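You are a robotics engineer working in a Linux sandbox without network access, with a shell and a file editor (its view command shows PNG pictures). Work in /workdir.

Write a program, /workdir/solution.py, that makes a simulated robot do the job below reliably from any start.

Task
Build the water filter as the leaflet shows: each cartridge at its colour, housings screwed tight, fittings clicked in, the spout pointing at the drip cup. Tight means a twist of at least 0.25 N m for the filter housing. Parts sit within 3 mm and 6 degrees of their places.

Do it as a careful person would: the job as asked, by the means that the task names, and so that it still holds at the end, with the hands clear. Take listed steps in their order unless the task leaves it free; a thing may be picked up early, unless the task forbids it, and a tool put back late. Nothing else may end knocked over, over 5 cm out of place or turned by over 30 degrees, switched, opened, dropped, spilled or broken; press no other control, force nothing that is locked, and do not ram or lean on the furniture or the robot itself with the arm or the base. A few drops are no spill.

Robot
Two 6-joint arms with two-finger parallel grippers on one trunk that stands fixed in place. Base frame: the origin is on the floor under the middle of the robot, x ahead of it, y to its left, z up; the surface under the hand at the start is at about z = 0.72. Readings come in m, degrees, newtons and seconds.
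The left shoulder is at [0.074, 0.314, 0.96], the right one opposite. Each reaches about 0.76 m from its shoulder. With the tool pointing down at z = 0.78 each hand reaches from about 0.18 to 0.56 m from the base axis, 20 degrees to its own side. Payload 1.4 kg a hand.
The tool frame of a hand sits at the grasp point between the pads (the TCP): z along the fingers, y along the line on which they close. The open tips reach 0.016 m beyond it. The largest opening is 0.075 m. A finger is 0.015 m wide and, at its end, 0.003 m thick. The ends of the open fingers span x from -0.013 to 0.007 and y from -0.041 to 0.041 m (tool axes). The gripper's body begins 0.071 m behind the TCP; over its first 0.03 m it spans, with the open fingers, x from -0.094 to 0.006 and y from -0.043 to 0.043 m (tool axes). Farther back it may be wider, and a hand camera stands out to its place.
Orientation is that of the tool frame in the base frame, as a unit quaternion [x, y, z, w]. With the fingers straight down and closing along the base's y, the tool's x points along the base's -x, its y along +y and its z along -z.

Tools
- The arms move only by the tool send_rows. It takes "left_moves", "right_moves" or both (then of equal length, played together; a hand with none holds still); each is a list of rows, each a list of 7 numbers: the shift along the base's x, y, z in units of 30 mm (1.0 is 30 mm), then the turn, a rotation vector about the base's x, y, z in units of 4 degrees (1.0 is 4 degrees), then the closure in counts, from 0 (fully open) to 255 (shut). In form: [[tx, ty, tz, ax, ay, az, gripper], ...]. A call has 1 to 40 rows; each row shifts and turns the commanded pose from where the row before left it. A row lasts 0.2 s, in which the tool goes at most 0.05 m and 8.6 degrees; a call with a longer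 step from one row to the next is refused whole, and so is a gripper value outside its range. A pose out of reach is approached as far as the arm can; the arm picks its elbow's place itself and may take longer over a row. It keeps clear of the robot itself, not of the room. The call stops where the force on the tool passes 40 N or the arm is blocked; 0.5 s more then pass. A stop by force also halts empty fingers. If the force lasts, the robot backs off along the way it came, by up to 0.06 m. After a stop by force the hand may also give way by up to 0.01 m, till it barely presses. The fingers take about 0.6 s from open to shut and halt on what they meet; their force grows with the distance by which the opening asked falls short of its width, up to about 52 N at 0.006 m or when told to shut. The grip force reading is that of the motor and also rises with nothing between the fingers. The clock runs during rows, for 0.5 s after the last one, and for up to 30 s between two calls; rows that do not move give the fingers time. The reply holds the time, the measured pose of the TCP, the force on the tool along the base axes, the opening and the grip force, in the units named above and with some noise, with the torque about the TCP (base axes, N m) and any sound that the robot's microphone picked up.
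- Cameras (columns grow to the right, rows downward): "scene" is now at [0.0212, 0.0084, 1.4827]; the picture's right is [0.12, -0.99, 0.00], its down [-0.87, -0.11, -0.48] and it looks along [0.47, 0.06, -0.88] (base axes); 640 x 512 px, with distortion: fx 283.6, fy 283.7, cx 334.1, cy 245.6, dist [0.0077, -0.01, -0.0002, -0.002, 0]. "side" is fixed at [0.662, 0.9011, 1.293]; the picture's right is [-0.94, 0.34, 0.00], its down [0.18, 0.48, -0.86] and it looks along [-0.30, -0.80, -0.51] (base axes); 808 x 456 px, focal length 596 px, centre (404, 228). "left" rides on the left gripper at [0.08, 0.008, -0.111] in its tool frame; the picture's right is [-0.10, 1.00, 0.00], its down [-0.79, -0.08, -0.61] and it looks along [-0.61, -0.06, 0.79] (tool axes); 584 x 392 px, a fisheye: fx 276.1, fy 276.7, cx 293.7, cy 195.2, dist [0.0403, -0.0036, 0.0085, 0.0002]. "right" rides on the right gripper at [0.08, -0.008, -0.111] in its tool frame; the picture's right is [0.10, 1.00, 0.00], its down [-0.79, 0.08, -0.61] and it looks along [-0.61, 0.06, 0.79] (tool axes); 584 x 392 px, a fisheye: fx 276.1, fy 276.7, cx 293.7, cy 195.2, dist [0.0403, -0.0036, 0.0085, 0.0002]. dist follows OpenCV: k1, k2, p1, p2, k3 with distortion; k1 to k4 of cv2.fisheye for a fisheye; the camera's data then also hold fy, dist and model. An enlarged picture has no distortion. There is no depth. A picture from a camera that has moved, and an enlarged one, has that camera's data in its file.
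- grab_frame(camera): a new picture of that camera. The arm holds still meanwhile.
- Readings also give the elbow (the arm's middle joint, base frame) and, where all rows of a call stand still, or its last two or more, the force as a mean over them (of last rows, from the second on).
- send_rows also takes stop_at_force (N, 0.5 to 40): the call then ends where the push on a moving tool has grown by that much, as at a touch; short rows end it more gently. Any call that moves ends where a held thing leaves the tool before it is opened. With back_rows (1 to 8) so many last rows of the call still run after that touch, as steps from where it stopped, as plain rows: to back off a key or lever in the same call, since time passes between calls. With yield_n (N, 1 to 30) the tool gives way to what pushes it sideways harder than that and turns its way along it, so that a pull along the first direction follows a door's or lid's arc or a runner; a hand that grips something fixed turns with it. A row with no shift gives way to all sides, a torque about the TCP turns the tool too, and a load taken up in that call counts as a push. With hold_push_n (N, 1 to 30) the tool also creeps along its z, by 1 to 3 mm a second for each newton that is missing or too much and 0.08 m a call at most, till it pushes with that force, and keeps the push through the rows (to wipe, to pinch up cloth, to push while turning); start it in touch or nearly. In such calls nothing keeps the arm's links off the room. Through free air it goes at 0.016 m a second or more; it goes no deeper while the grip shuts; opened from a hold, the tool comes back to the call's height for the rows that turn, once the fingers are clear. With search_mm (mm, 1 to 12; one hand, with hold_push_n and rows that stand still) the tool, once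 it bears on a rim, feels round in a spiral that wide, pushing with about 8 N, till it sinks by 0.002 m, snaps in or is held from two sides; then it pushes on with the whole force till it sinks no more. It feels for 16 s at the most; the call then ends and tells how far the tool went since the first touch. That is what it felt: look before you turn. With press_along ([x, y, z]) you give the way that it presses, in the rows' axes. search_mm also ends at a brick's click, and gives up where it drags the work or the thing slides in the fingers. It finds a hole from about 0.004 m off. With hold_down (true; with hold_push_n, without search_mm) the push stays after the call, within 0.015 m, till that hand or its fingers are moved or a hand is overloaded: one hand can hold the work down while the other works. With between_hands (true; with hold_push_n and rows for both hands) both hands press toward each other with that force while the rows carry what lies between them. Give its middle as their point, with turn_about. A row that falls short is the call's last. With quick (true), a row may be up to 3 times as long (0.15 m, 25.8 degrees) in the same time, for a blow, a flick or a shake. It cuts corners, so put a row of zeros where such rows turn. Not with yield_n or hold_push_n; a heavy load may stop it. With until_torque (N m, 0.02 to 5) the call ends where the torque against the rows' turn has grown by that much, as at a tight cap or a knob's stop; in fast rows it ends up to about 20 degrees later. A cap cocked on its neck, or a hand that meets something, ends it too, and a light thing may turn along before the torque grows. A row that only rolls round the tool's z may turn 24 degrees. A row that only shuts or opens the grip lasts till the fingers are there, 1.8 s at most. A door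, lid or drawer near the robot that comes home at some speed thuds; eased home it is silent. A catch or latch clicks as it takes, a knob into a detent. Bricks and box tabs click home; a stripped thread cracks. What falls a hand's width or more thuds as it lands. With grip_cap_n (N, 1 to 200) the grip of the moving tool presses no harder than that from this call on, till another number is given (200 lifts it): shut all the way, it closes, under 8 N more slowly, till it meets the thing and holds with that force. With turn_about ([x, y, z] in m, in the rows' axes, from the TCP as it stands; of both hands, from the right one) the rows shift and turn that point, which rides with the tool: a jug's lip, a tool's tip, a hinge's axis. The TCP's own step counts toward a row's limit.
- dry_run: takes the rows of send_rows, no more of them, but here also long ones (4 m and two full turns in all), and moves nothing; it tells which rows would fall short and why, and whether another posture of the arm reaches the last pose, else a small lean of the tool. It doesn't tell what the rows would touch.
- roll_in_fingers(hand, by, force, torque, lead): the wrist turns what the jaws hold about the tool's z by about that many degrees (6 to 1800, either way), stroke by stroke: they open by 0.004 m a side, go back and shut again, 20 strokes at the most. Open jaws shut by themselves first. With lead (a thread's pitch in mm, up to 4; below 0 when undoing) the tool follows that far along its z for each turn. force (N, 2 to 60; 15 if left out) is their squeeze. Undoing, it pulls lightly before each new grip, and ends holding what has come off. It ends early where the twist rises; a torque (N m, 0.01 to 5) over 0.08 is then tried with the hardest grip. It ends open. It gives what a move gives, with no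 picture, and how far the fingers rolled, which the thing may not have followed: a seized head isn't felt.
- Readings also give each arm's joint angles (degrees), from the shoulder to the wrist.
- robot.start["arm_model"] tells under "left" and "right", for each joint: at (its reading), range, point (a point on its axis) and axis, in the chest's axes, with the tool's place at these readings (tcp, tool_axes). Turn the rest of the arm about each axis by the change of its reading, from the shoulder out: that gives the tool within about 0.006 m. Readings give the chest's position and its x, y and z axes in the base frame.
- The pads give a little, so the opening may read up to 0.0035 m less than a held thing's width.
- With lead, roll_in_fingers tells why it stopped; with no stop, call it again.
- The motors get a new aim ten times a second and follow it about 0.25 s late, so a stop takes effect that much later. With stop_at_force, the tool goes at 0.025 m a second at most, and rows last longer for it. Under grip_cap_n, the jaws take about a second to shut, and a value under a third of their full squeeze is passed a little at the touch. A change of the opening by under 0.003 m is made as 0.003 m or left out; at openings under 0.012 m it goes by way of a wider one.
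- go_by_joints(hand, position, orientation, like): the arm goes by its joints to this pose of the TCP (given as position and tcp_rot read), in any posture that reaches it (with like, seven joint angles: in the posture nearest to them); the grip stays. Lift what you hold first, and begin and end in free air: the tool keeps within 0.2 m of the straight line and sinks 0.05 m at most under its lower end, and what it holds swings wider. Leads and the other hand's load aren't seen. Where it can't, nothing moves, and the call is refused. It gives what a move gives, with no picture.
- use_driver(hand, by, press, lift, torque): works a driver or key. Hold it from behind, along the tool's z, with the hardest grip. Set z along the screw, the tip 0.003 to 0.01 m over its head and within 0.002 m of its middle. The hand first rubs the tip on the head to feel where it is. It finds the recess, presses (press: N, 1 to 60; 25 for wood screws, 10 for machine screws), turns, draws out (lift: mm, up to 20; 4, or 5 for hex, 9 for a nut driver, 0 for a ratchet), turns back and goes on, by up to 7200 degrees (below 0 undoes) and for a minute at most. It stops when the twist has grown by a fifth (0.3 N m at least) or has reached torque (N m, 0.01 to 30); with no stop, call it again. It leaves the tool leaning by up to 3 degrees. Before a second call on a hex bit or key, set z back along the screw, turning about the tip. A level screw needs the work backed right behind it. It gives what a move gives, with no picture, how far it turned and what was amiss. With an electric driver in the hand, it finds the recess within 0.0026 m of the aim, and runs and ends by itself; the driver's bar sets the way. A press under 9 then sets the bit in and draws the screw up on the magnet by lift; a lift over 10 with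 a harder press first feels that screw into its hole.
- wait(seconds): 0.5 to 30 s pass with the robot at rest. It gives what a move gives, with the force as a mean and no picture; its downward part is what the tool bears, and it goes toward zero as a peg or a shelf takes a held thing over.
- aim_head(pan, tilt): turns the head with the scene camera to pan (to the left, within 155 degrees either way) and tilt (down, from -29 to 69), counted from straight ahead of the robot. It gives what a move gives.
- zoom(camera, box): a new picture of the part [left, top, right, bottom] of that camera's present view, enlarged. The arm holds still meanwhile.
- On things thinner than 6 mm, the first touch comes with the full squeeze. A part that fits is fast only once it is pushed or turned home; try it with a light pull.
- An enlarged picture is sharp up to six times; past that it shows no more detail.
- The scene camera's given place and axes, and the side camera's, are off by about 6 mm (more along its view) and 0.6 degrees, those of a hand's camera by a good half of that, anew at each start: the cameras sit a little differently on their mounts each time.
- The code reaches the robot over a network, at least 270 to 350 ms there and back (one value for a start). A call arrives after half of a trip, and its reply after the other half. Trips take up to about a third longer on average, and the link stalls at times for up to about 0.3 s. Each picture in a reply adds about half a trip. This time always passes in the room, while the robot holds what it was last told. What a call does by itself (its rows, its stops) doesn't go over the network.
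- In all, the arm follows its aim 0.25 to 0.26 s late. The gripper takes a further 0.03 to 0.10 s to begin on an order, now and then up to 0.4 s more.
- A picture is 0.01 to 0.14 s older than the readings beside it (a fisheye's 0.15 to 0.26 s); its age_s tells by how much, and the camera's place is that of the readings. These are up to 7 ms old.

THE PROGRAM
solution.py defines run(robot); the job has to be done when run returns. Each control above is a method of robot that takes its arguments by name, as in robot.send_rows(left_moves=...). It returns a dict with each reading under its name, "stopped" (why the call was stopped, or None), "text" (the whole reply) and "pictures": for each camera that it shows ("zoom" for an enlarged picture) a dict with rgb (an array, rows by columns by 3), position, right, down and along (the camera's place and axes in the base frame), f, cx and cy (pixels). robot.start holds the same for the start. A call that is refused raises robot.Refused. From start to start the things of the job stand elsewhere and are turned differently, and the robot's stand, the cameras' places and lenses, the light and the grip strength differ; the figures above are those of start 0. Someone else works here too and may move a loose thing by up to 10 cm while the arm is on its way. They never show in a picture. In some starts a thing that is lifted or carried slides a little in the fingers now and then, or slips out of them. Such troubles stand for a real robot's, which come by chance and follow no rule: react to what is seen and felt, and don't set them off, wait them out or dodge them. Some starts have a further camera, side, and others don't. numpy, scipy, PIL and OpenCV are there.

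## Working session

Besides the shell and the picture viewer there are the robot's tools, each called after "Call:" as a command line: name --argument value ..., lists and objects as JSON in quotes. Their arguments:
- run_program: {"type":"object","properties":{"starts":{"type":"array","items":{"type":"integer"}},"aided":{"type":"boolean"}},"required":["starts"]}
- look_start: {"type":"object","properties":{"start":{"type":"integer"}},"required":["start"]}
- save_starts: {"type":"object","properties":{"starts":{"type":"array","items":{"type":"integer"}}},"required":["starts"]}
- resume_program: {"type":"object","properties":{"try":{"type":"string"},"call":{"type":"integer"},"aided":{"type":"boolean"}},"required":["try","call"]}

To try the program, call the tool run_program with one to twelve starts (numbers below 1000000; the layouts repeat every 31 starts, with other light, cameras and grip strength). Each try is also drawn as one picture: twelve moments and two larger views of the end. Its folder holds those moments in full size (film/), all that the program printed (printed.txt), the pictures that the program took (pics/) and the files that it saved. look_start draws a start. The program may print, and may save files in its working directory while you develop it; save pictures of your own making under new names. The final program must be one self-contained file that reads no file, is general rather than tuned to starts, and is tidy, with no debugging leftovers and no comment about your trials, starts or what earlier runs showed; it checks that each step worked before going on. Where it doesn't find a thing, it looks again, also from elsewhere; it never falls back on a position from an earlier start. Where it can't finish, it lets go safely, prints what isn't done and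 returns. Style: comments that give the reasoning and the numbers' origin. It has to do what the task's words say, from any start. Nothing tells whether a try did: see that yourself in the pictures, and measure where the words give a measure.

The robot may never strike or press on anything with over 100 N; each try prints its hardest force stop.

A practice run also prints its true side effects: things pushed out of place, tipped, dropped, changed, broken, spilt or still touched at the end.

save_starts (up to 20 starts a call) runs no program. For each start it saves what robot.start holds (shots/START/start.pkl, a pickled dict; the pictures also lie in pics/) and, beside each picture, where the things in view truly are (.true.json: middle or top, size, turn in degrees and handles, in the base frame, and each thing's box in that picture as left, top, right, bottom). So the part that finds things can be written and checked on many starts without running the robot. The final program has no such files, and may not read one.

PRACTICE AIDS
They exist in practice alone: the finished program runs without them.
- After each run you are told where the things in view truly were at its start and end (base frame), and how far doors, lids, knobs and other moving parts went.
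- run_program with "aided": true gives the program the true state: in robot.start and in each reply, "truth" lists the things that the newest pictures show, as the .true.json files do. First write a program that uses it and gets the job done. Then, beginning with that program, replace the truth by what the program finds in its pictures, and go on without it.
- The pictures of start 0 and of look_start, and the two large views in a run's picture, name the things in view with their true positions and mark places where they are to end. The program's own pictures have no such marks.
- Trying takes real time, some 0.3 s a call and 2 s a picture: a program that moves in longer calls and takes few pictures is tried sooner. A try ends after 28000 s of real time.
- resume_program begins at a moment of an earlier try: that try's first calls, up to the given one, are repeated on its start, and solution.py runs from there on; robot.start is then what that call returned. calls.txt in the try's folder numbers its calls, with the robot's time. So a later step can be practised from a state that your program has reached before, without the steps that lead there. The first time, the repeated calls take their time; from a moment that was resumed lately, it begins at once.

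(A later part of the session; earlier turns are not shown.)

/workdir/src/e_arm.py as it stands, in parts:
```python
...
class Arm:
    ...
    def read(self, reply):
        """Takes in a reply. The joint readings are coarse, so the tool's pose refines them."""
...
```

```bash
cd /workdir; cat src/k_job.py
```

```text
from j_survey import *

# ----------------------------------------------------------------------------------------------
# The job
# ----------------------------------------------------------------------------------------------
ATTEMPTS = 9
SCREW_GRIP = 108 * MM   # so high on a housing that the fingers pass over the neighbours' discs


class Seat:
    """Where a thing is to end on its holder (mm, degrees), and how it gets there.

    gates: the heights above that place at which it has to find its way onto or into something, each
    with the seat whose thing forms that gate, if any. release: the height at which it is let go.
    proud: how much too high it may then look, which is well under the lowest gate."""

    def __init__(self, kind, place, gates, release, proud, turn=0):
        self.kind, self.gates, self.release, self.proud = kind, gates, release * MM, proud * MM
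        self.T = pose(spin(2, turn * DEG), np.multiply(place, MM))
        self.rise = (gates[0][0] + 25 - max(release, 0)) * MM      # from the release to free air
        self.holder = self.thing = None
        self.placed = self.done = False     # a housing or a fitting is placed first, and then made fast

    @property
    def place(self):
        return self.holder.T @ self.T

    @property
    def holds(self):
        """Whether its thing was last seen on it, however well it sat."""
        return bool(self.thing) and norm((self.thing.T - self.place)[:2, 3]) < 5 * MM

    @property
    def release_place(self):
        return shifted(self.place, Z * max(self.release, 0))


def leaflet_steps():
    """The seats, step by step. Within a step the leaflet leaves the order free."""
    rings = [Seat(RING, (x, COLLAR_Y, DECK), [(17, None)], 17, 4.5) for x in COLLAR_X]
    cartridges = [Seat(kind, (x, COLLAR_Y, DECK), [(24.6, None)], 1, 7) for kind, x in zip(CARTRIDGES, COLLAR_X)]
    discs = [Seat(DISC, (x, COLLAR_Y, DECK + CAP_TOP), [(10, under)], 0, 5) for under, x in zip(cartridges, COLLAR_X)]
    housings = [Seat(HOUSING, (x, COLLAR_Y, DECK + 4), [(111, under), (13.4, None)], 3, 11.5)
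                for under, x in zip(discs, COLLAR_X)]
    cup = Seat(CUP, (FRAME_X, FRAME_Y, SHELF), [(4.4, None)], -1.5, 3)
    grid = Seat(GRID, (FRAME_X, FRAME_Y, SHELF + 4), [(15.6, None)], -2, 5)
    knob, nipple, spout = (Seat(kind, (SOCKETS[name][0], SOCKET_Y, SOCKETS[name][1]), [(length, None)], 0, 3.5, 180)
                           for kind, name, length in ((KNOB, "knob", STEM), (NIPPLE, "nipple", STEM),
                                                      (SPOUT, "spout", SPOUT_STEM)))
    return [rings, cartridges, discs, housings, [cup], [grid], [knob, nipple], [spout]]


class Job(Surveyor):
    def __init__(self, robot):
        super().__init__(robot)
        self.refused = robot.Refused
        self.steps = leaflet_steps()
        self.seats = sum(self.steps, [])

    # ---- putting a thing on its seat

    def fetch(self, seat):
        """Takes the seat's thing, or else the easiest loose one of its kind, in a grip that serves there."""
        rise, used = seat.rise + 5 * MM, [other.thing for other in self.seats]
        thing = seat.thing or min((thing for thing in self.world.of_kind(seat.kind) if thing not in used),
                                  key=lambda thing: self.planner.effort(thing, seat.release_place, rise))
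        for _ in range(6):
            goal, lift = seat.release_place, max(40 * MM, seat.rise if thing.holder else 0)
            other = self.planner.hindrance(thing)
            if other:
                arm, grip, turn = self.planner.easiest(other, *self.planner.grip_costs(other, other.T, 40 * MM))
                self.pick(arm, other, grip, turn, 40 * MM)
                self.put_aside(arm)
                continue
            arm, grip, turn, target = self.planner.next_move(thing, lift, goal, rise)
            swivel = thing.kind is SPOUT and target is not goal
            self.pick(arm, thing, grip, turn, 0 if swivel else lift)
            if target is goal:
                return arm
            (self.swivel if swivel else self.put_down)(arm, target)
        raise Trouble("no grip serves for the " + thing.kind.name)

    def swivel(self, arm, T):
        """Turns the spout in its hole, as far as the way is free, till its outlet points as at pose T."""
        spout, (before, holder), tcp = arm.held, self.source, arm.tcp
        angles = np.linspace(0, wrap(heading(T[:3, 0]) - heading(before[:3, 0])), 32)
        path = np.array([turned(tcp, Z * angle, before[:3, 3]) for angle in angles])
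        ease = self.world.ease(arm, arm.joints_for(path), arm.opening)[:, :len(RADII)].min(1)
        stopped = arm.shake(path[np.logical_and.accumulate(ease > min(ease[0], 0.5) - 0.2)])
        self.let_go(arm)
        spout.T, spout.holder = pose(spin(2, heading(spout.T[:3, 0])), before[:3, 3]), holder
        done(stopped)

    def put_down(self, arm, T):
        if arm.held.kind is not SPOUT:
            return super().put_down(arm, T)
        block = self.world.of_kind(BLOCK)[0]
        seat = Seat(SPOUT, Z * BLOCK_TOP, [(SPOUT_STEM, None)], 0, 0, heading((inv(block.T) @ T)[:3, 0]) / DEG)
        seat.holder, spout = block, arm.held
        self.set_on(arm, seat)
        if (arm.tcp @ arm.in_hand - seat.place)[2, 3] > 5 * MM:
            raise Trouble("it does not go into its block")
        self.let_go(arm)
        spout.T, spout.holder = seat.place, block

    def take_aim(self, arm, seat, under):
        """Looks at the held thing and the holder from one posture, so that the arm's errors drop out.
        Returns the pose to aim at, which follows the top of the thing underneath, since that may lean."""
        middle = apply(seat.holder.T, seat.T[:3, 3] * [1, 0.3, 0] + Z * 0.03)
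        self.see_held(arm)
        view = self.frame(arm, arm.held, disc_round(middle, 0.08))
        doubt = self.see_holder(arm, view, seat.holder)
        aim = seat.place
        if under:
            T, play = under.place, 2 * MM if under.kind is DISC else 0.5 * MM
            found = self.locate(view, under.thing, doubt(T[:3, 3]) + spread([play, play, 0.3 * MM], 1.2 * DEG), T)
            note("under", found, T)
            if found.support > 0.4:
                top = Z * under.thing.shape.corners[:, 2].max() - Z * 5 * MM
                under.thing.T, aim = found.T, shifted(aim, (apply(found.T, top) - apply(T, top)) * [1, 1, 0])
            elif colour_match(view, under.thing.shape, T) < 0.2:
                under.placed, under.done, under.thing.lost = False, False, True
                raise Trouble("the %s has left its place" % under.kind.name)
        return aim

    def pass_gate(self, arm, seat, turn, gate, under):
        """Shakes the held thing down through a gate. Where it lands on the rim, the soft arm slides off
        sideways by some millimetres; then the aim is moved back by as much, and circles."""
        def goal(x, y, height):
            return shifted(aim @ turn, aim[:3, :3] @ [x, y, height]) @ inv(arm.in_hand)

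        def place():
            T = inv(aim) @ arm.tcp @ arm.in_hand
            note("at", T[:3, 3] / MM, T[:2, 2] / DEG, arm.force)
            return T[:2, 3], T[2, 3] if T[2, 2] > np.cos(7 * DEG) else gate      # tilted, it hangs on the rim

        low = max(gate - 9 * MM, seat.release)
        passed = max(gate - 3.5 * MM, (gate + low) / 2)
        for attempt in range(3):
            aim = self.take_aim(arm, seat, under)
            self.settle(arm, goal(0, 0, gate + 10 * MM), arm.in_hand[:3, 3], 1.5 * MM)
            aim = self.take_aim(arm, seat, under)
            path = polyline(16, (0, 0, gate + 7 * MM), (0, 0, low))
            for radius in np.array([0, 1, 1.8, 2.6] + [3.6, 4.6] * (attempt > 0 and not under)) * MM:
                if radius:
                    k = np.arange(1, 25)[:, None]
                    circle = np.hstack([np.cos(0.7 * k), np.sin(0.7 * k), 0 * k]) * np.minimum(1, (24 - k) / 3)
                    path = path[-1] + np.minimum(1, k / 8) * (radius * circle - [*np.clip(miss, -5 * MM, 5 * MM), 0])
                done(arm.shake([goal(*point) for point in path]))
                miss, height = place()
                if height < passed + MM:
                    self.see_held(arm)      # it may have slid up in the fingers instead
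                    miss, height = place()
                if height < passed and (radius or norm(miss) < 2.5 * MM):
                    return lambda height: goal(0, 0, height), bool(radius)
                if norm(path[-1, :2] - miss) > 11 * MM:
                    break
            self.lift(arm, gate + 12 * MM - height)
        raise Trouble("it does not go in")

    def click(self, arm, seat):
        """Pushes a fitting harder and harder, up to the 30 N that any push fit needs, till it is heard
        to snap. Either way it is left in its socket."""
        for force in (8, 14, 20, 25, 30, 34, 37):
            stopped = arm.exert(force * DOWN, arm.in_hand[:3, 3])
            note("push", force, arm.force, arm.clicked, stopped)
            if arm.clicked or stopped:
                break
        arm.relax()
        seat.placed, seat.done, seat.thing.holder = True, arm.clicked, self.base
        self.let_go(arm)
        if not seat.done:
            raise Trouble("it does not click in")
        if not self.sits(arm, seat, seat.proud):    # it is locked now, and must not be pulled at
            print("The %s has clicked in, but is not seen to sit straight." % seat.kind.name)
        seat.thing.T, seat.thing.lost = seat.place, False

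    def push_home(self, seat):
        """Takes a fitting that stands in its socket anew, in a grip that can push harder."""
        thing = seat.thing
        arm, grip, turn = self.planner.easiest(thing, *self.planner.grip_costs(thing, thing.T, push=35))
        self.pick(arm, thing, grip, turn, 0)
        self.click(arm, seat)

    def measure(self, arm, view, seat):
        """How a seat's thing lies relative to it; None if it isn't seen there."""
        thing = seat.thing
        self.see_holder(arm, view, self.base)
        found = self.locate(view, thing, spread(np.array([2, 2, 5]) * MM, 3 * DEG), seat.place)
        T = inv(seat.place) @ found.T
        note("seated", thing.kind.name, found.support, found.count, T[:3, 3] / MM, T[:2, 2] / DEG, heading(T[:3, 0]) / DEG)
        if found.support < 0.5:
            return None
        thing.T = found.T
        return T

    def sits(self, arm, seat, proud):
        """Whether a thing is on its seat; a doubtful picture is followed by others from elsewhere."""
        thing = seat.thing
        thing.T = seat.place
        view = self.frame(arm, thing, disc_round(thing.T[:3, 3], 0.09))
        for look in range(3):
            T = self.measure(arm, view, seat)
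            askew = T is not None and not thing.kind.round and abs(wrap(heading(T[:3, 0]), np.pi)) > 5.5 * DEG
            if T is not None and norm(T[:2, 3]) < 3.5 * MM and T[2, 3] < proud and T[2, 2] > np.cos(5.5 * DEG) and not askew:
                thing.T = seat.place @ pose(None, Z * max(T[2, 3], 0) * (thing.kind is HOUSING))
                return True
            if thing.kind is RING and T is not None and T[2, 2] < np.cos(9 * DEG):
                break
            if look < 2:
                arm, view = self.look_from_elsewhere(thing.centre, 0.1, 0.18, 0.3)
        thing.lost = T is None
        return False

    def set_on(self, arm, seat):
        turn = self.bring(arm, seat.release_place, seat.rise)
        if seat.kind is RING:
            return self.hook_ring(arm, seat, turn)
        for k, (gate, under) in enumerate(seat.gates):
            goal, skewed = self.pass_gate(arm, seat, turn, gate * MM, under)
            lower = (seat.gates[k + 1][0] + 17) * MM if k + 1 < len(seat.gates) else seat.release
            if skewed or lower < gate * MM - 9 * MM:
                done(arm.ease_to(goal(lower)))

    def hook_ring(self, arm, seat, turn):
        """The inner finger can't pass the collar's rim, so a ring has to fall the rest of the way. Dropped
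        level, it may catch the rim and wedge: its far side is dipped round the collar and drawn against it."""
        def goal(up, out):
            T = seat.release_place @ turn @ inv(arm.in_hand)
            far = unit((seat.place[:3, 3] - apply(T, TIP)) * [1, 1, 0])
            return shifted(turned(T, np.cross(Z, far) * 7 * DEG, apply(T, TIP)), (Z * up + far * out) * MM)

        self.take_aim(arm, seat, None)
        self.settle(arm, goal(14, 1.5), arm.in_hand[:3, 3], 1.5 * MM)
        self.take_aim(arm, seat, None)
        done(arm.shake([goal(up, out) for up, out in polyline(16, (14, 1.5), (8, 1.5), (2.5, 1.5), (0, -1.5), (-1, -1.5))]))
        note("at", (inv(seat.place) @ arm.tcp @ arm.in_hand)[:3, 3] / MM)

    def install(self, seat):
        """Puts a thing on its seat. One that did not sit the last time is taken off and put on anew."""
        arm = self.fetch(seat)
        seat.thing = arm.held
        self.set_on(arm, seat)
        if seat.kind in FITTINGS:
            return self.click(arm, seat)
        self.let_go(arm)
        seat.thing.holder = self.base
        if not self.sits(arm, seat, seat.proud):
            raise Trouble("it does not sit as it should")
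        seat.placed, seat.done, seat.thing.lost = True, seat.kind is not HOUSING, False

    # ---- screwing

    def screw_grip(self, thing, lean, bearing):
        R = attitude(bearing, lean)
        return poses(R, thing.T[:3, 3] + Z * SCREW_GRIP - R @ PAD)

    def stroke(self, thing):
        """The arm, lean and range of bearings that give the longest free stroke round a housing."""
        strokes = []
        for arm in self.arms.values():
            bearings = heading(thing.T[:3, 3] - waist(arm.hand)) + np.arange(-110, 111, 5) * DEG
            for lean in np.arange(0, 51, 10) * DEG:
                costs = self.world.stance_costs(arm, self.screw_grip(thing, lean, bearings), 0.068, 45 * MM)
                for first in range(len(bearings)):
                    for last in range(first + 4, len(bearings)):
                        worst = costs[first:last + 1].max()
                        strokes.append((worst + 2 / (bearings[last] - bearings[first]) + (lean > 41 * DEG),
                                        arm, lean, bearings[last], bearings[first]))
        cost, *stroke = min(strokes, key=lambda s: s[0] + self.planner.whim * self.draw.random())
        note("STROKE", cost, stroke[0].hand, np.array(stroke[1:]) / DEG)
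        if not np.isfinite(cost):
            raise Trouble("no room to turn it")
        return stroke

    def tighten(self, arm):
        """Whether a housing holds against well over the 0.25 N m asked for. The aim creeps on round its
        axis by 0.6 degrees a row, so that the arm's lag adds no more than 0.2 N m to the stop's torque."""
        arm.grip(0, grip_cap_n=40)
        tcp = arm.tcp
        joints = np.array([arm.exact_joints_for(turned(tcp, -Z * k * 0.6 * DEG, apply(tcp, PAD))) for k in range(24)])
        stopped = arm.send(arm.aim + joints[1:] - joints[0], until_torque=0.36)
        note("tighten", str(stopped)[:17], wrap(heading(tcp[:3, 1]) - heading(arm.tcp[:3, 1])) / DEG)
        arm.relax()
        return "torque" in str(stopped)

    def screw(self, seat):
        """Turns a housing down in strokes: two turns of a 4 mm thread. The grip of a stroke slips at
        0.5 N m, so that the end of the thread can't be rammed."""
        thing = seat.thing
        arm, lean, start, end = self.stroke(thing)
        self.hover(arm, self.screw_grip(thing, lean, start), 45 * MM, 0.068)
        self.settle(arm, shifted(self.screw_grip(thing, lean, start), Z * 35 * MM), PAD, 2.5 * MM)
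        turned_by, tight, stalls = 0.0, False, 0
        while not tight and turned_by < 1300 * DEG and stalls < 4:
            view = self.frame(arm, thing, disc_round(thing.T[:3, 3], 0.08))
            self.see_holder(arm, view, self.base)
            found = self.locate(view, thing, spread(np.array([1, 1, 2]) * MM, DEG))
            note("housing", found, thing.T, (inv(seat.place) @ found.T)[:3, 3] / MM)
            if found.support > 0.5:
                thing.T = pose(thing.T[:3, :3], found.T[:3, 3])
            done(arm.ease_to(self.screw_grip(thing, lean, start), 5 * MM))
            arm.grip(0, grip_cap_n=25 if turned_by < 850 * DEG else 40)
            bearings = np.linspace(start, end, int((start - end) / (5 * DEG)) + 2)
            path = [shifted(T, -Z * MM * (1 + 4 * (start - b) / (2 * np.pi)))
                    for b, T in zip(bearings, self.screw_grip(thing, lean, bearings))]
            before = heading(arm.tcp[:3, 1])
            stopped = arm.follow([arm.exact_joints_for(T) for T in path[1:]], 0.15, until_torque=0.3)
            note("stroke", wrap(before - heading(arm.tcp[:3, 1])) / DEG, arm.torque[2], str(stopped)[:17])
            if stopped:
                tight, stalls = self.tighten(arm), stalls + 1
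            else:
                arm.relax()
            gone = (before - heading(arm.tcp[:3, 1]) + 0.5) % (2 * np.pi) - 0.5
            turned_by += gone
            arm.grip(0.068)
            thing.T = shifted(thing.T, -Z * 4 * MM * gone / (2 * np.pi))
            back = np.linspace(start - gone, start, int(gone / (8 * DEG)) + 3)[1:]
            done(arm.follow([arm.exact_joints_for(T) for T in self.screw_grip(thing, lean, back)], 0.2))
        self.rise_clear(arm)
        seat.done = self.sits(arm, seat, 3 * MM) and tight
        if not seat.done:
            raise Trouble("it is not screwed down tight")

    # ---- the whole

    def recover(self):
        """Brings the working hand into the clear, empties it, and finds whatever has gone missing."""
        arm = self.active
        if arm and arm.held:
            try:
                if arm.opening < arm.width - 6 * MM:
                    raise Trouble("the fingers are empty")
                self.see_held(arm)
            except Trouble:
                arm.drop()
        if arm and not arm.held and arm.opening < arm.width + SPARE / 2:
            arm.grip(min(arm.width + SPARE, OPEN))
        if arm:
            self.rise_clear(arm)
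        if arm and arm.held:
            self.put_aside(arm)
        for thing in self.world.things:
            if thing.lost:
                self.find_again(thing)

    def persist(self, step, *arguments):
        """Tries a step till it works, each time a little differently."""
        self.world.sore = []
        for attempt in range(ATTEMPTS):
            self.planner.whim = 0.15 * attempt
            try:
                self.recover()
                return step(*arguments)
            except (Trouble, self.refused) as trouble:
                note("TROUBLE", step.__name__, trouble)
                self.world.sore += [(arm, arm.q) for arm in self.arms.values() if arm is self.active]
                last = trouble
        raise Trouble(str(last))

    def advance(self):
        """Works on the first seat that is not done. If its thing can't be had, the step's others go first."""
        step, seat = next((step, seat) for step in self.steps for seat in step if not seat.done)
        seat.placed &= seat.holds
        try:
            (self.install if not seat.placed else self.screw if seat.kind is HOUSING else self.push_home)(seat)
        except Trouble:
            step.sort(key=lambda other: other is seat and not seat.thing)
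            raise

    def order_seats(self):
        """Far seats first, as seen from where the things lie, so that none is built in."""
        for step in self.steps:
            source = np.mean([thing.centre for seat in step for thing in self.world.of_kind(seat.kind)], 0)
            for seat in step:
                seat.holder = self.base
            step.sort(key=lambda seat: -norm(seat.place[:3, 3] - source))

    def build(self):
        for step in (self.wake, self.learn_arms, self.take_stock, self.order_seats):
            self.persist(step)
        for _ in range(2 * len(self.seats)):
            if not all(seat.done for seat in self.seats):
                self.persist(self.advance)

    def withdraw(self):
        """Empties the hands and folds the arms. As a last resort, a held thing is lowered till it touches."""
        for thing in self.world.things:
            thing.lost = False
        try:
            self.persist(lambda: self.active and self.park(self.active))
        except Trouble:
            arm = self.active
            if arm and arm.held:
                down = arm.joints_for(np.array([shifted(arm.tcp, -Z * k * 0.01) for k in range(25)]))
                arm.follow(down[joint_room(down) > 0], stop_at_force=12)
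                self.let_go(arm)
            raise


def run(robot):
    job = Job(robot)
    for stage in (job.build, job.withdraw):
        try:
            stage()
        except (Trouble, robot.Refused) as trouble:
            print("Stopped:", trouble)
    undone = [seat.kind.name + " (in place, but not fast)" * seat.placed for seat in job.seats if not seat.done]
    print("Not done: " + ", ".join(undone) if undone else "The water filter is built.")
```

```bash
cd /workdir; ./n 039_start42 138 200 | cut -c1-150 | head -60; ls runs | tail -20
```

```text
#138 base 0.88 n 201 [-0.7 -0.2 -0.1 0 0.1 0]
#138 seated seal ring 0.8 121 [-1.2 -4.4 12.9] [0.1 -26.8] 0.02
#138 TROUBLE advance it does not sit as it should
#138 target True [0.5 0 0.8] 47 34
#138 PLAN seal ring 0.97 left 10 12
#141 loose 0.85 n 113 [-1.1 -1.1 -0.1 -0.2 0.6 -0.9] 1.0 []
#142 land [-2.2 0.9 -0.1]
#143 down [-1.3 1.2 -0.2]
#144 down [-0.9 -0.1 -1.5]
#145 grip 4.1 20.7 [0 1.1 0.2 0.5 -0.2 -0.1]
#147 held 0.97 n 97 [-1.7 0.6 2.1 -4 10.1 -2.3]
#149 held 0.94 n 96 [0.1 0.1 0.1 0.2 -0.2 0]
#150 base 0.75 n 176 [0.4 1.3 0.1 0.3 -0.1 -0.2]
#151 land [-3.1 1.9 -4]
#152 land [-0.4 1.9 -0.9]
#153 land [-4.6 3.8 -6.4]
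#155 land [-3.7 3.3 -5.8]
#156 held 1.00 n 96 [0.4 -0.1 2 -2.1 -3.5 -0.1]
#157 base 0.71 n 117 [-1.4 0.4 -0.4 0.1 0.2 0]
#157 TROUBLE advance the pose is out of reach
#158 held 1.00 n 96 [-0.1 -0.1 -0.2 0 0 0]
#161 held 1.00 n 96 [0 0 -0.3 -0.1 -0.2 0]
#162 land [1.2 1.2 0.8]
#166 loose 1.00 n 125 [0.6 0.1 -2 0.1 -0.1 0] 1.0 []
#166 target True [0.5 0 0.8] 15 34
#166 PLAN seal ring 1.32 left 4 35
#170 loose 0.98 n 136 [-0.2 -2.1 -0.3 0 -0.3 0] 1.0 []
#171 land [0.7 0.5 -0.2]
#172 down [0.1 1.1 0.8]
#173 grip 2.9 21.4 [0.2 1.1 0.8 0.1 -0.1 0]
#175 held 0.99 n 100 [-2.6 4.1 -0.1 0.8 -0.2 -0.2]
#179 held 0.90 n 101 [0.1 -0.1 -0.5 0.4 0.1 0]
#180 base 0.95 n 309 [1.7 -1.2 0 -0.2 -0.2 0.2]
#181 land [0.4 0.5 0.5]
#182 held 0.88 n 101 [0.2 -0.1 -0.3 0.3 0 0]
#183 base 0.93 n 258 [0.3 0 0 0 -0.1 0]
#184 at [-0.9 0.8 13.4]
#187 base 0.95 n 218 [-0.4 -0.4 -0.2 -0.1 0.1 -0.1]
#187 seated seal ring 0.93 44 [-0.4 0.4 -0.9] [-0.1 1.1] 0.0
034_start23
034_start3
034_start9
035_start10
035_start14
035_start17
035_start18
035_start40
035_start42
035_start43
035_start5
035_start50
035_start6
035_start7
035_start8
036_start0
036_start1
037_start42
038_start42
039_start42
```

```bash
cd /workdir; python3 - <<'E'
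import glob,re
for f in sorted(glob.glob('runs/03[45]_start*/notes.txt')):
    L=open(f).read().splitlines()
    out=[]
    for i,l in enumerate(L):
        if 'seated seal ring' in l:
            at=[m for m in L[max(0,i-4):i] if ' at [' in m]
            if at:
                a=re.findall(r'\[([^\]]*)\]',at[-1])[0]; s=re.findall(r'\[([^\]]*)\]',l)
                a=[round(float(x),1) for x in a.split()]; z=float(s[0].split()[2])
                out.append('%s%s'%(a,'' if z<4.5 else ' WEDGE'))
    print(f[5:16],' | '.join(out))
E
sed -n 1,309p src/d_shapes.py | grep -n -i -A12 "ring" | head -120
```

```text
034_start0/ 
034_start1/ 
034_start11 
034_start12 
034_start13 
034_start15 [1.6, -1.0, 13.9]
034_start16 [2.9, 1.4, 19.1] WEDGE
034_start19 [0.1, -0.3, 12.1]
034_start2/ 
034_start23 [0.6, -0.7, 14.9]
034_start3/ [0.6, -0.6, 13.7]
034_start9/ 
035_start10 [-0.4, -1.5, 12.9] | [-0.3, -0.9, 15.4] | [1.3, -0.2, 17.5]
035_start14 [-0.1, 0.1, 12.3] | [-0.2, -0.5, 15.3] | [-0.8, -0.3, 14.4]
035_start17 
035_start18 [0.2, -0.6, 14.1] | [0.9, -0.5, 14.6] | [-1.1, -0.4, 17.0]
035_start40 [0.9, -0.1, 13.4] | [1.1, 0.1, 12.8] | [-0.5, 1.8, 13.9]
035_start42 [0.3, -0.8, 14.2] | [0.5, -0.3, 14.5] | [0.5, -0.3, 14.5] | [0.1, 2.6, 15.1] WEDGE
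035_start43 [1.0, 1.6, 12.4] | [1.3, 1.0, 15.2] WEDGE | [0.4, 2.8, 13.8] WEDGE
035_start5/ [0.7, -0.5, 14.6] | [0.4, 1.3, 12.4] | [0.4, 1.3, 12.4] | [3.4, 0.2, 13.9]
035_start50 [-0.1, -0.5, 13.1] | [-0.1, -0.5, 13.1] | [2.2, -0.0, 13.8] | [-0.5, -0.2, 14.3]
035_start6/ [-0.0, 1.1, 12.5] | [-1.1, -0.2, 14.7] | [0.8, -1.7, 13.6]
035_start7/ [2.0, -0.6, 13.2] | [-0.4, -0.5, 13.5] | [0.2, -0.5, 13.3]
035_start8/ [1.2, -0.9, 15.7] WEDGE | [-0.8, -0.5, 12.6] | [-1.4, 0.3, 14.4]
43:def ring_shape():
44-    s = Shape(2.5, 8)
45-    s.lathe(RED, (24.4, 3.15), (24.4, .85), (25.25, 0), (27.7, 0), (28.55, .85), (28.55, 3.15), (27.7, 4),
46-            (25.25, 4), (24.4, 3.15), (24.4, .85))
47-    s.drum(28.5, 0, 4, RUBBER, bore=24.4)
48-    return s.close()
49-
50-
51-def cartridge_shape(mix, colour):
52-    s = Shape(2.5)
53-    s.flank((0, 0, 7), (0, 0, 98), 18.2, 18.2, mix)
54-    s.band(18.2, 7, mix, 1)
55-    s.band(18.8, 97.9, mix, -1)
--
228:    def __init__(self, point, width, lean, bearing=0, anchor=TIP, cost=0.0, roll=0, gentle=False):
229:        R = attitude(bearing * DEG, lean * DEG, roll * DEG)
230-        self.T = pose(R, np.multiply(point, MM) - R @ anchor)
231-        self.width, self.cost, self.gentle = width * MM, cost, gentle
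232-
233-
234-def low_grips(x, y, z, width, **options):
235-    """Grips at any useful lean whose fingertips reach down to height z."""
236-    return [Grip((x, y, z + 5 * np.cos(lean * DEG) + 6 * abs(np.sin(lean * DEG))), width, lean, **options)
237-            for lean in range(-20, 61, 10)]
238-
239-
240-def side_grips(heights, width, anchor, least=np.inf):
241-    """Grips across a round thing that stands or lies. Under a lean of `least` the camera would not
--
284:# A ring has to stay round, so it is taken by its wall; across only where a collar bars that.
285:RING = Kind("seal ring", ring_shape(), RUBBER, [standing()], ROUND,
286-            low_grips(0, 26.5, 0.7, 4.1) + low_grips(0, -26.5, 0.7, 4.1)
287-            + low_grips(0, 0, -1.7, 57, cost=np.inf, gentle=True), 20)
288-CARTRIDGES = [Kind(name + " cartridge", cartridge_shape(mix, colour), colour, [standing(), lying(18.7)], ROUND,
289-                   side_grips((60, 80), 36, PAD, 30), 25, 1.0)
290-              for name, mix, colour in (("sediment", BLUE, NAVY), ("carbon", DARK, BLACK), ("ceramic", ORANGE, CLAY))]
291-DISC = Kind("spacer disc", disc_shape(), LEAF, [standing()], ROUND, low_grips(0, 0, 2, 45.5), 20)
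292-HOUSING = Kind("housing", housing_shape(), NAVY, [standing(), lying(28.65)], ROUND,
293-               side_grips((75, 100), 53.4, PAD, 40) + side_grips((45, 90), 53.4, TIP), 25, 1.0)
294-CUP = Kind("drip cup", cup_shape(), BLACK, [standing()], 2,
295-           low_grips(0, 0, 9, 49) + low_grips(0, 22.9, 8, 3.2, cost=0.3) + low_grips(0, -22.9, 8, 3.2, cost=0.3)
296:           + low_grips(37.5, 0, 8, 3.2, bearing=90, cost=0.3) + low_grips(-37.5, 0, 8, 3.2, bearing=90, cost=0.3), 12)
297-GRID = Kind("drip grid", grid_shape(), BARS, [standing()], 2,
298:            low_grips(0, 0, 15, 5.9, bearing=90) + low_grips(0, 0, 15, 17.8, cost=0.4), 20)
299-KNOB = Kind("knob", knob_shape(), NAVY, [lying(13.93), pose(spin(1, np.pi), Z * 22.2 * MM)], ROUND,
300-            side_grips([12], 27.9, TIP, 20) + side_grips([-9], 10, TIP) + end_grips(-STEM, 22.2), 45)
301-NIPPLE = Kind("inlet nipple", nipple_shape(), BRASS, [lying(10)], ROUND,
302-              side_grips([15], 20, TIP, 20) + side_grips([-9], 10, TIP) + side_grips([33], 13, TIP)
303-              + end_grips(-STEM, 38), 45)
304-# Taken from the side of its outlet, the spout hides its own stem from the camera: a last resort.
305-SPOUT = Kind("spout", spout_shape(), None, [], 1,
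306:             [Grip((0, 0, z), 9.8, lean, bearing, PAD, cost + abs(np.sin(bearing * DEG)) / 2 + 1.5 * (bearing == 180))
307-              for z, cost in ((50, 0), (75, 0.1), (92, 0.6)) for lean in range(-20, 71, 10)
308:              for bearing in (*range(-120, 121, 30), 180)], 50)
309-FITTINGS = (KNOB, NIPPLE, SPOUT)
```

```bash
cd /workdir; cat dev/mv.py; cat dev/off.py | head -60; grep -n "COLLAR\|DECK" src/d_shapes.py; cat dev/hooks.py
```

```text
"mv.py RUN FROM TO : compact moves"
import sys;sys.path[:0]=['/workdir/dev']
from off import *
np.set_printoptions(precision=1,suppress=True,linewidth=200)
for m in records(sys.argv[1]+'/moves.pkl'):
    if int(sys.argv[2])<=m['call']<=int(sys.argv[3]):
        h=m['hand'];T=forward(h,m['q']);A=forward(h,m['aims'][-1]);d=difference(A,T)/U6
        print(m['call'],h[0],m['who'][:6],len(m['aims']),(T[:3,3]/MM).round(),'lag',d[:3],'%.1f'%norm(d[3:]),'dq',(m['aims'][-1]-m['q'])/DEG,'F',m['force'].round(),'q',(m['q']/DEG).round(),'op %.0f'%(m['opening']/MM),str(m['stop'] or '')[30:50])
"offline: from off import *  -> names of solution.py; job=restore(None,'013_start0/ck_cal.pkl')"
import sys;sys.path[:0]=['/workdir/dev']
exec(compile(open('/workdir/solution.py').read(),'solution.py','exec'),globals())
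from sheet import sheet
def note(*w):
    w=list(w)
    if len(w)>2 and isinstance(w[1],Fit):
        f=w[1];w[1:3]=['sup %.2f n %d sh %.2f'%(f.support,f.count,f.share),difference(f.T,w[2])/U6]
    print(*w)

import json
def records(path):
    out=[]
    for f in sorted(glob.glob('/workdir/runs/'+path)):
        with open(f,'rb') as h:
            while 1:
                try: out.append(dict(pickle.load(h),run=os.path.dirname(f)))
                except EOFError: break
    return out
_js={}
def view_of(r):
    if r['run'] not in _js: _js[r['run']]=[(f,json.load(open(f))) for f in glob.glob(r['run']+'/pics/*zoom.json')]
    f,j=min(_js[r['run']],key=lambda x:norm(np.subtract(x[1]['position'],r['key'][0]))*100+norm(np.subtract(x[1]['along'],r['key'][1]))*10+abs(x[1]['f']-r['key'][2])*.01)
    v=View(dict(j,rgb=cv2.imread(f[:-4]+'png')[...,::-1].copy()),r['viewT']);v.free=np.kron(np.unpackbits(r['free'])[:292*292].reshape(292,292),np.ones((2,2),np.uint8))
    v.covers=[(KINDS_BY_NAME[k].shape,T,1.5*MM) for k,T in r['covers'] if k in KINDS_BY_NAME];return v
8:COLLAR_X, COLLAR_Y, DECK, COLLAR_TOP, POST_TOP = (-88, 0, 88), 30, 35.3, 52.9, 59.9
16:    for x, mix, colour in zip(COLLAR_X, (BLUE, DARK, ORANGE), (NAVY, BLACK, CLAY)):
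17:        s.patch(x - 24, x + 24, -16.4, -3.3, DECK + 0.7, mix)
18:        s.paint(np.array([[x + u, v, DECK] for u in range(-18, 19, 4) for v in (-13, -10, -7)]), Z, colour)
19:        s.top_rim(20.95, COLLAR_TOP, -1, BRIGHT, BRIGHT, (x, COLLAR_Y))
20:        s.top_rim(3.64, POST_TOP, 1, NONE, BRIGHT, (x, COLLAR_Y))
21:        s.drum(24.1, DECK, COLLAR_TOP, bore=20.8, at=(x, COLLAR_Y))
22:        s.drum(5, DECK, POST_TOP - 1, at=(x, COLLAR_Y))
37:    s.paint(np.array([[x, y, z] for x in range(-130, 131, 20) for y, z in ((70, DECK), (-65, SHELF))]), Z, WHITE)
38:    s.box((-139, -20, 0), (139, 79, DECK))
import pickle, time, os, sys, glob, traceback
np.set_printoptions(precision=2, suppress=True, linewidth=200)
cv2.setNumThreads(1)
U6=np.repeat([MM,DEG],3)
def dump(name,obj): pickle.dump(obj,open(name+'.pkl','wb'))
def pack(view): return dict(pic=dict(rgb=view.rgb,f=view.f,cx=view.centre[0]+.5,cy=view.centre[1]+.5),T=view.T)
class Spy:
    calls=0;t=0;log=[];pics=0;Refused=KeyError
    def __init__(s,robot): s._r=robot;s.start=robot.start;Spy.Refused=robot.Refused
    def __getattr__(s,n):
        f=getattr(s._r,n)
        def g(**k):
            if time.time()-T0>LIMIT*60: note('TIME LIMIT');print('TIME LIMIT');raise SystemExit
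            r=f(**k);Spy.calls+=1;Spy.t=r.get('time_s',Spy.t)
            if n=='send_rows' and (r['stopped'] or 'out of reach' in r['text'] or 'sound' in r or 'heard' in r['text']):
                note('REPLY',r['stopped'],[r[h+'_ft_torque'] for h in SIDE if h+'_moves' in k],{a:b for a,b in r.items() if not a.startswith(('left_','right_','chest','head','time','text','pictures','stopped','truth'))})
            return r
        return g
def note(*w):
    w=list(w)
    if len(w)>2 and isinstance(w[1],Fit):
        f=w[1];w[1:3]=['sup %.2f n %d sh %.2f'%(f.support,f.count,f.share),difference(f.T,w[2])/U6]
    w=[round(float(x),2) if isinstance(x,(float,np.floating)) else x for x in w]
    if w[0]=='grip': w[-1]=w[-1]/U6
    print('#%d %.0fs'%(Spy.calls,Spy.t),*w,file=open('notes.txt','a'))
_read=Arm.read
def _r(self,reply):
    _read(self,reply);self.reply=reply
Arm.read=_r
_send=Arm.send
def _s(self,aims,**k):
    a0,q0=self.aim,self.q;r=_send(self,aims,**k);pickle.dump(dict(call=Spy.calls,hand=self.hand,aim0=a0,q0=q0,aims=np.array(aims),aim=self.aim,q=self.q,force=self.force,torque=self.torque,opening=self.opening,squeeze=self.squeeze,held=self.held and self.held.kind.name,who=sys._getframe(1).f_code.co_name,stop=r),open('moves.pkl','ab'));return r
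Arm.send=_s
_vi=View.__init__
def _v(self,p,T): _vi(self,p,T);self.key=(p.get('position'),p.get('along'),p['f'])
View.__init__=_v
_locate=Hands.locate
def _l(self,view,thing,cov,T=None):
    f=_locate(self,view,thing,cov,T)
    if not hasattr(view,'marked'): view.marked=view.rgb[...,::-1].copy();view.marked[view.free==0]//=2;view.call=Spy.calls
    pickle.dump(dict(call=view.call,kind=thing.kind.name,viewT=view.T,f=view.f,key=view.key,free=np.packbits(view.free[::2,::2]),T0=thing.T if T is None else T,cov=cov,T=f.T,sup=f.support,who=sys._getframe(1).f_code.co_name,covers=[(t.kind.name,t.T) for t in self.world.things if t is not thing]),open('fits.pkl','ab'))
    o=Outline(view,thing.shape,f.T,most=1000)
    if o.count:
        gap,clear=o.match(2*o.grain)
        for u,g,c in zip(o.pixels,gap,clear): cv2.circle(view.marked,tuple((u*16).astype(int).tolist()),16,(0,255,0) if abs(g)<1.2*o.grain and c>.25 else (255,0,255),-1,cv2.LINE_AA,4)
    os.makedirs('fits',exist_ok=True);cv2.imwrite('fits/%04d.jpg'%view.call,view.marked)
    return f
Hands.locate=_l
class _P(pickle.Pickler):
    def persistent_id(s,o):
        if isinstance(o,Spy): return 'robot'
        if o is Spy.Refused: return 'refused'
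        if isinstance(o,Kind) and o.name in KINDS_BY_NAME: return 'K'+o.name
        if isinstance(o,Shape):
            for k in KINDS_BY_NAME.values():
                if k.shape is o: return 'S'+k.name
        if isinstance(o,type) and o.__name__ in globals() and globals()[o.__name__] is o and o.__module__==Arm.__module__: return 'C'+o.__name__
KINDS_BY_NAME={k.name:k for k in [v for v in list(globals().values()) if isinstance(v,Kind)]+CARTRIDGES}
def checkpoint(job,tag):
    for a in job.arms.values(): a.reply=None
    os.makedirs('ck',exist_ok=True)
    with open('ck/%04d.pkl'%Spy.calls,'wb') as f: _P(f).dump((Spy.calls,job))
    note('CHECKPOINT',tag,'cpu %.0f'%time.process_time())
def restore(robot,path):
    class U(pickle.Unpickler):
        def persistent_load(s,p): return robot if p=='robot' else (robot.Refused if robot else KeyError) if p=='refused' else globals()[p[1:]] if p[0]=='C' else KINDS_BY_NAME[p[1:]] if p[0]=='K' else KINDS_BY_NAME[p[1:]].shape
    Spy.calls,job=U(open(glob.glob('/workdir/runs/'+path)[0],'rb')).load()
    if not hasattr(job.world,'sore'): job.world.sore=[];job.world.platform=World().platform;del job.world.room[1]
    return job

at=lambda x,y,z,yaw=0: pose(spin(2,yaw*DEG),np.array([x,y,z])*MM)
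T0=time.time();LIMIT=75;RESUME=None;UNTIL=None;SAVE_VIEWS=False
_persist=Job.persist
def _p(self,step,*a):
    tag=step.__name__
    if tag=='advance': x=next(x for st in self.steps for x in st if not x.done);tag='%s %s %d'%('screw' if x.placed else 'install',x.kind.name,x.T[0,3]/MM)
    if tag in self.__dict__.setdefault('_done',set()): return
    checkpoint(self,tag)
    if UNTIL and UNTIL in tag: raise SystemExit
    r=_persist(self,step,*a)
    if ' ' not in tag: self._done.add(tag)
    return r
Job.persist=_p
_survey=Surveyor.survey
def _sv(self,*a,**k):
    V=_survey(self,*a,**k)
    if SAVE_VIEWS: dump('survey_%04d'%Spy.calls,[dict(pack(v),free=np.packbits(v.free)) for v in V])
    return V
Surveyor.survey=_sv
_run=run
def run(robot):
    global Job
    robot=Spy(robot);J=Job
    if RESUME:
        job=restore(robot,RESUME);Job=lambda r:job
    try: _run(robot)
    except SystemExit: pass
    except Exception:
        note(traceback.format_exc());print(traceback.format_exc()[-400:])
    Job=J
    note('END cpu %.0f'%time.process_time());print('calls',Spy.calls,'troubles',open('notes.txt').read().count('TROUBLE'))
import fcntl,ctypes,gc
def _slot():
    while True:
        for k in range(4):
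            f=open('/tmp/slot%d'%k,'w')
            try: fcntl.flock(f,fcntl.LOCK_EX|fcntl.LOCK_NB);return f
            except OSError: f.close()
        import select;select.select([],[],[],1)
_ts=Surveyor.take_stock
def take_stock(self):
    held=[];sv=Surveyor.survey
    def survey(s,*a,**k):
        V=sv(s,*a,**k)
        if not held: held.append(_slot())
        return V
    Surveyor.survey=survey
    try: return _ts(self)
    finally:
        Surveyor.survey=sv;gc.collect();ctypes.CDLL('libc.so.6').malloc_trim(0)
        for f in held: f.close()
Surveyor.take_stock=take_stock
START=int(os.getcwd().split('start')[-1]) if 'start' in os.getcwd() else -1
```

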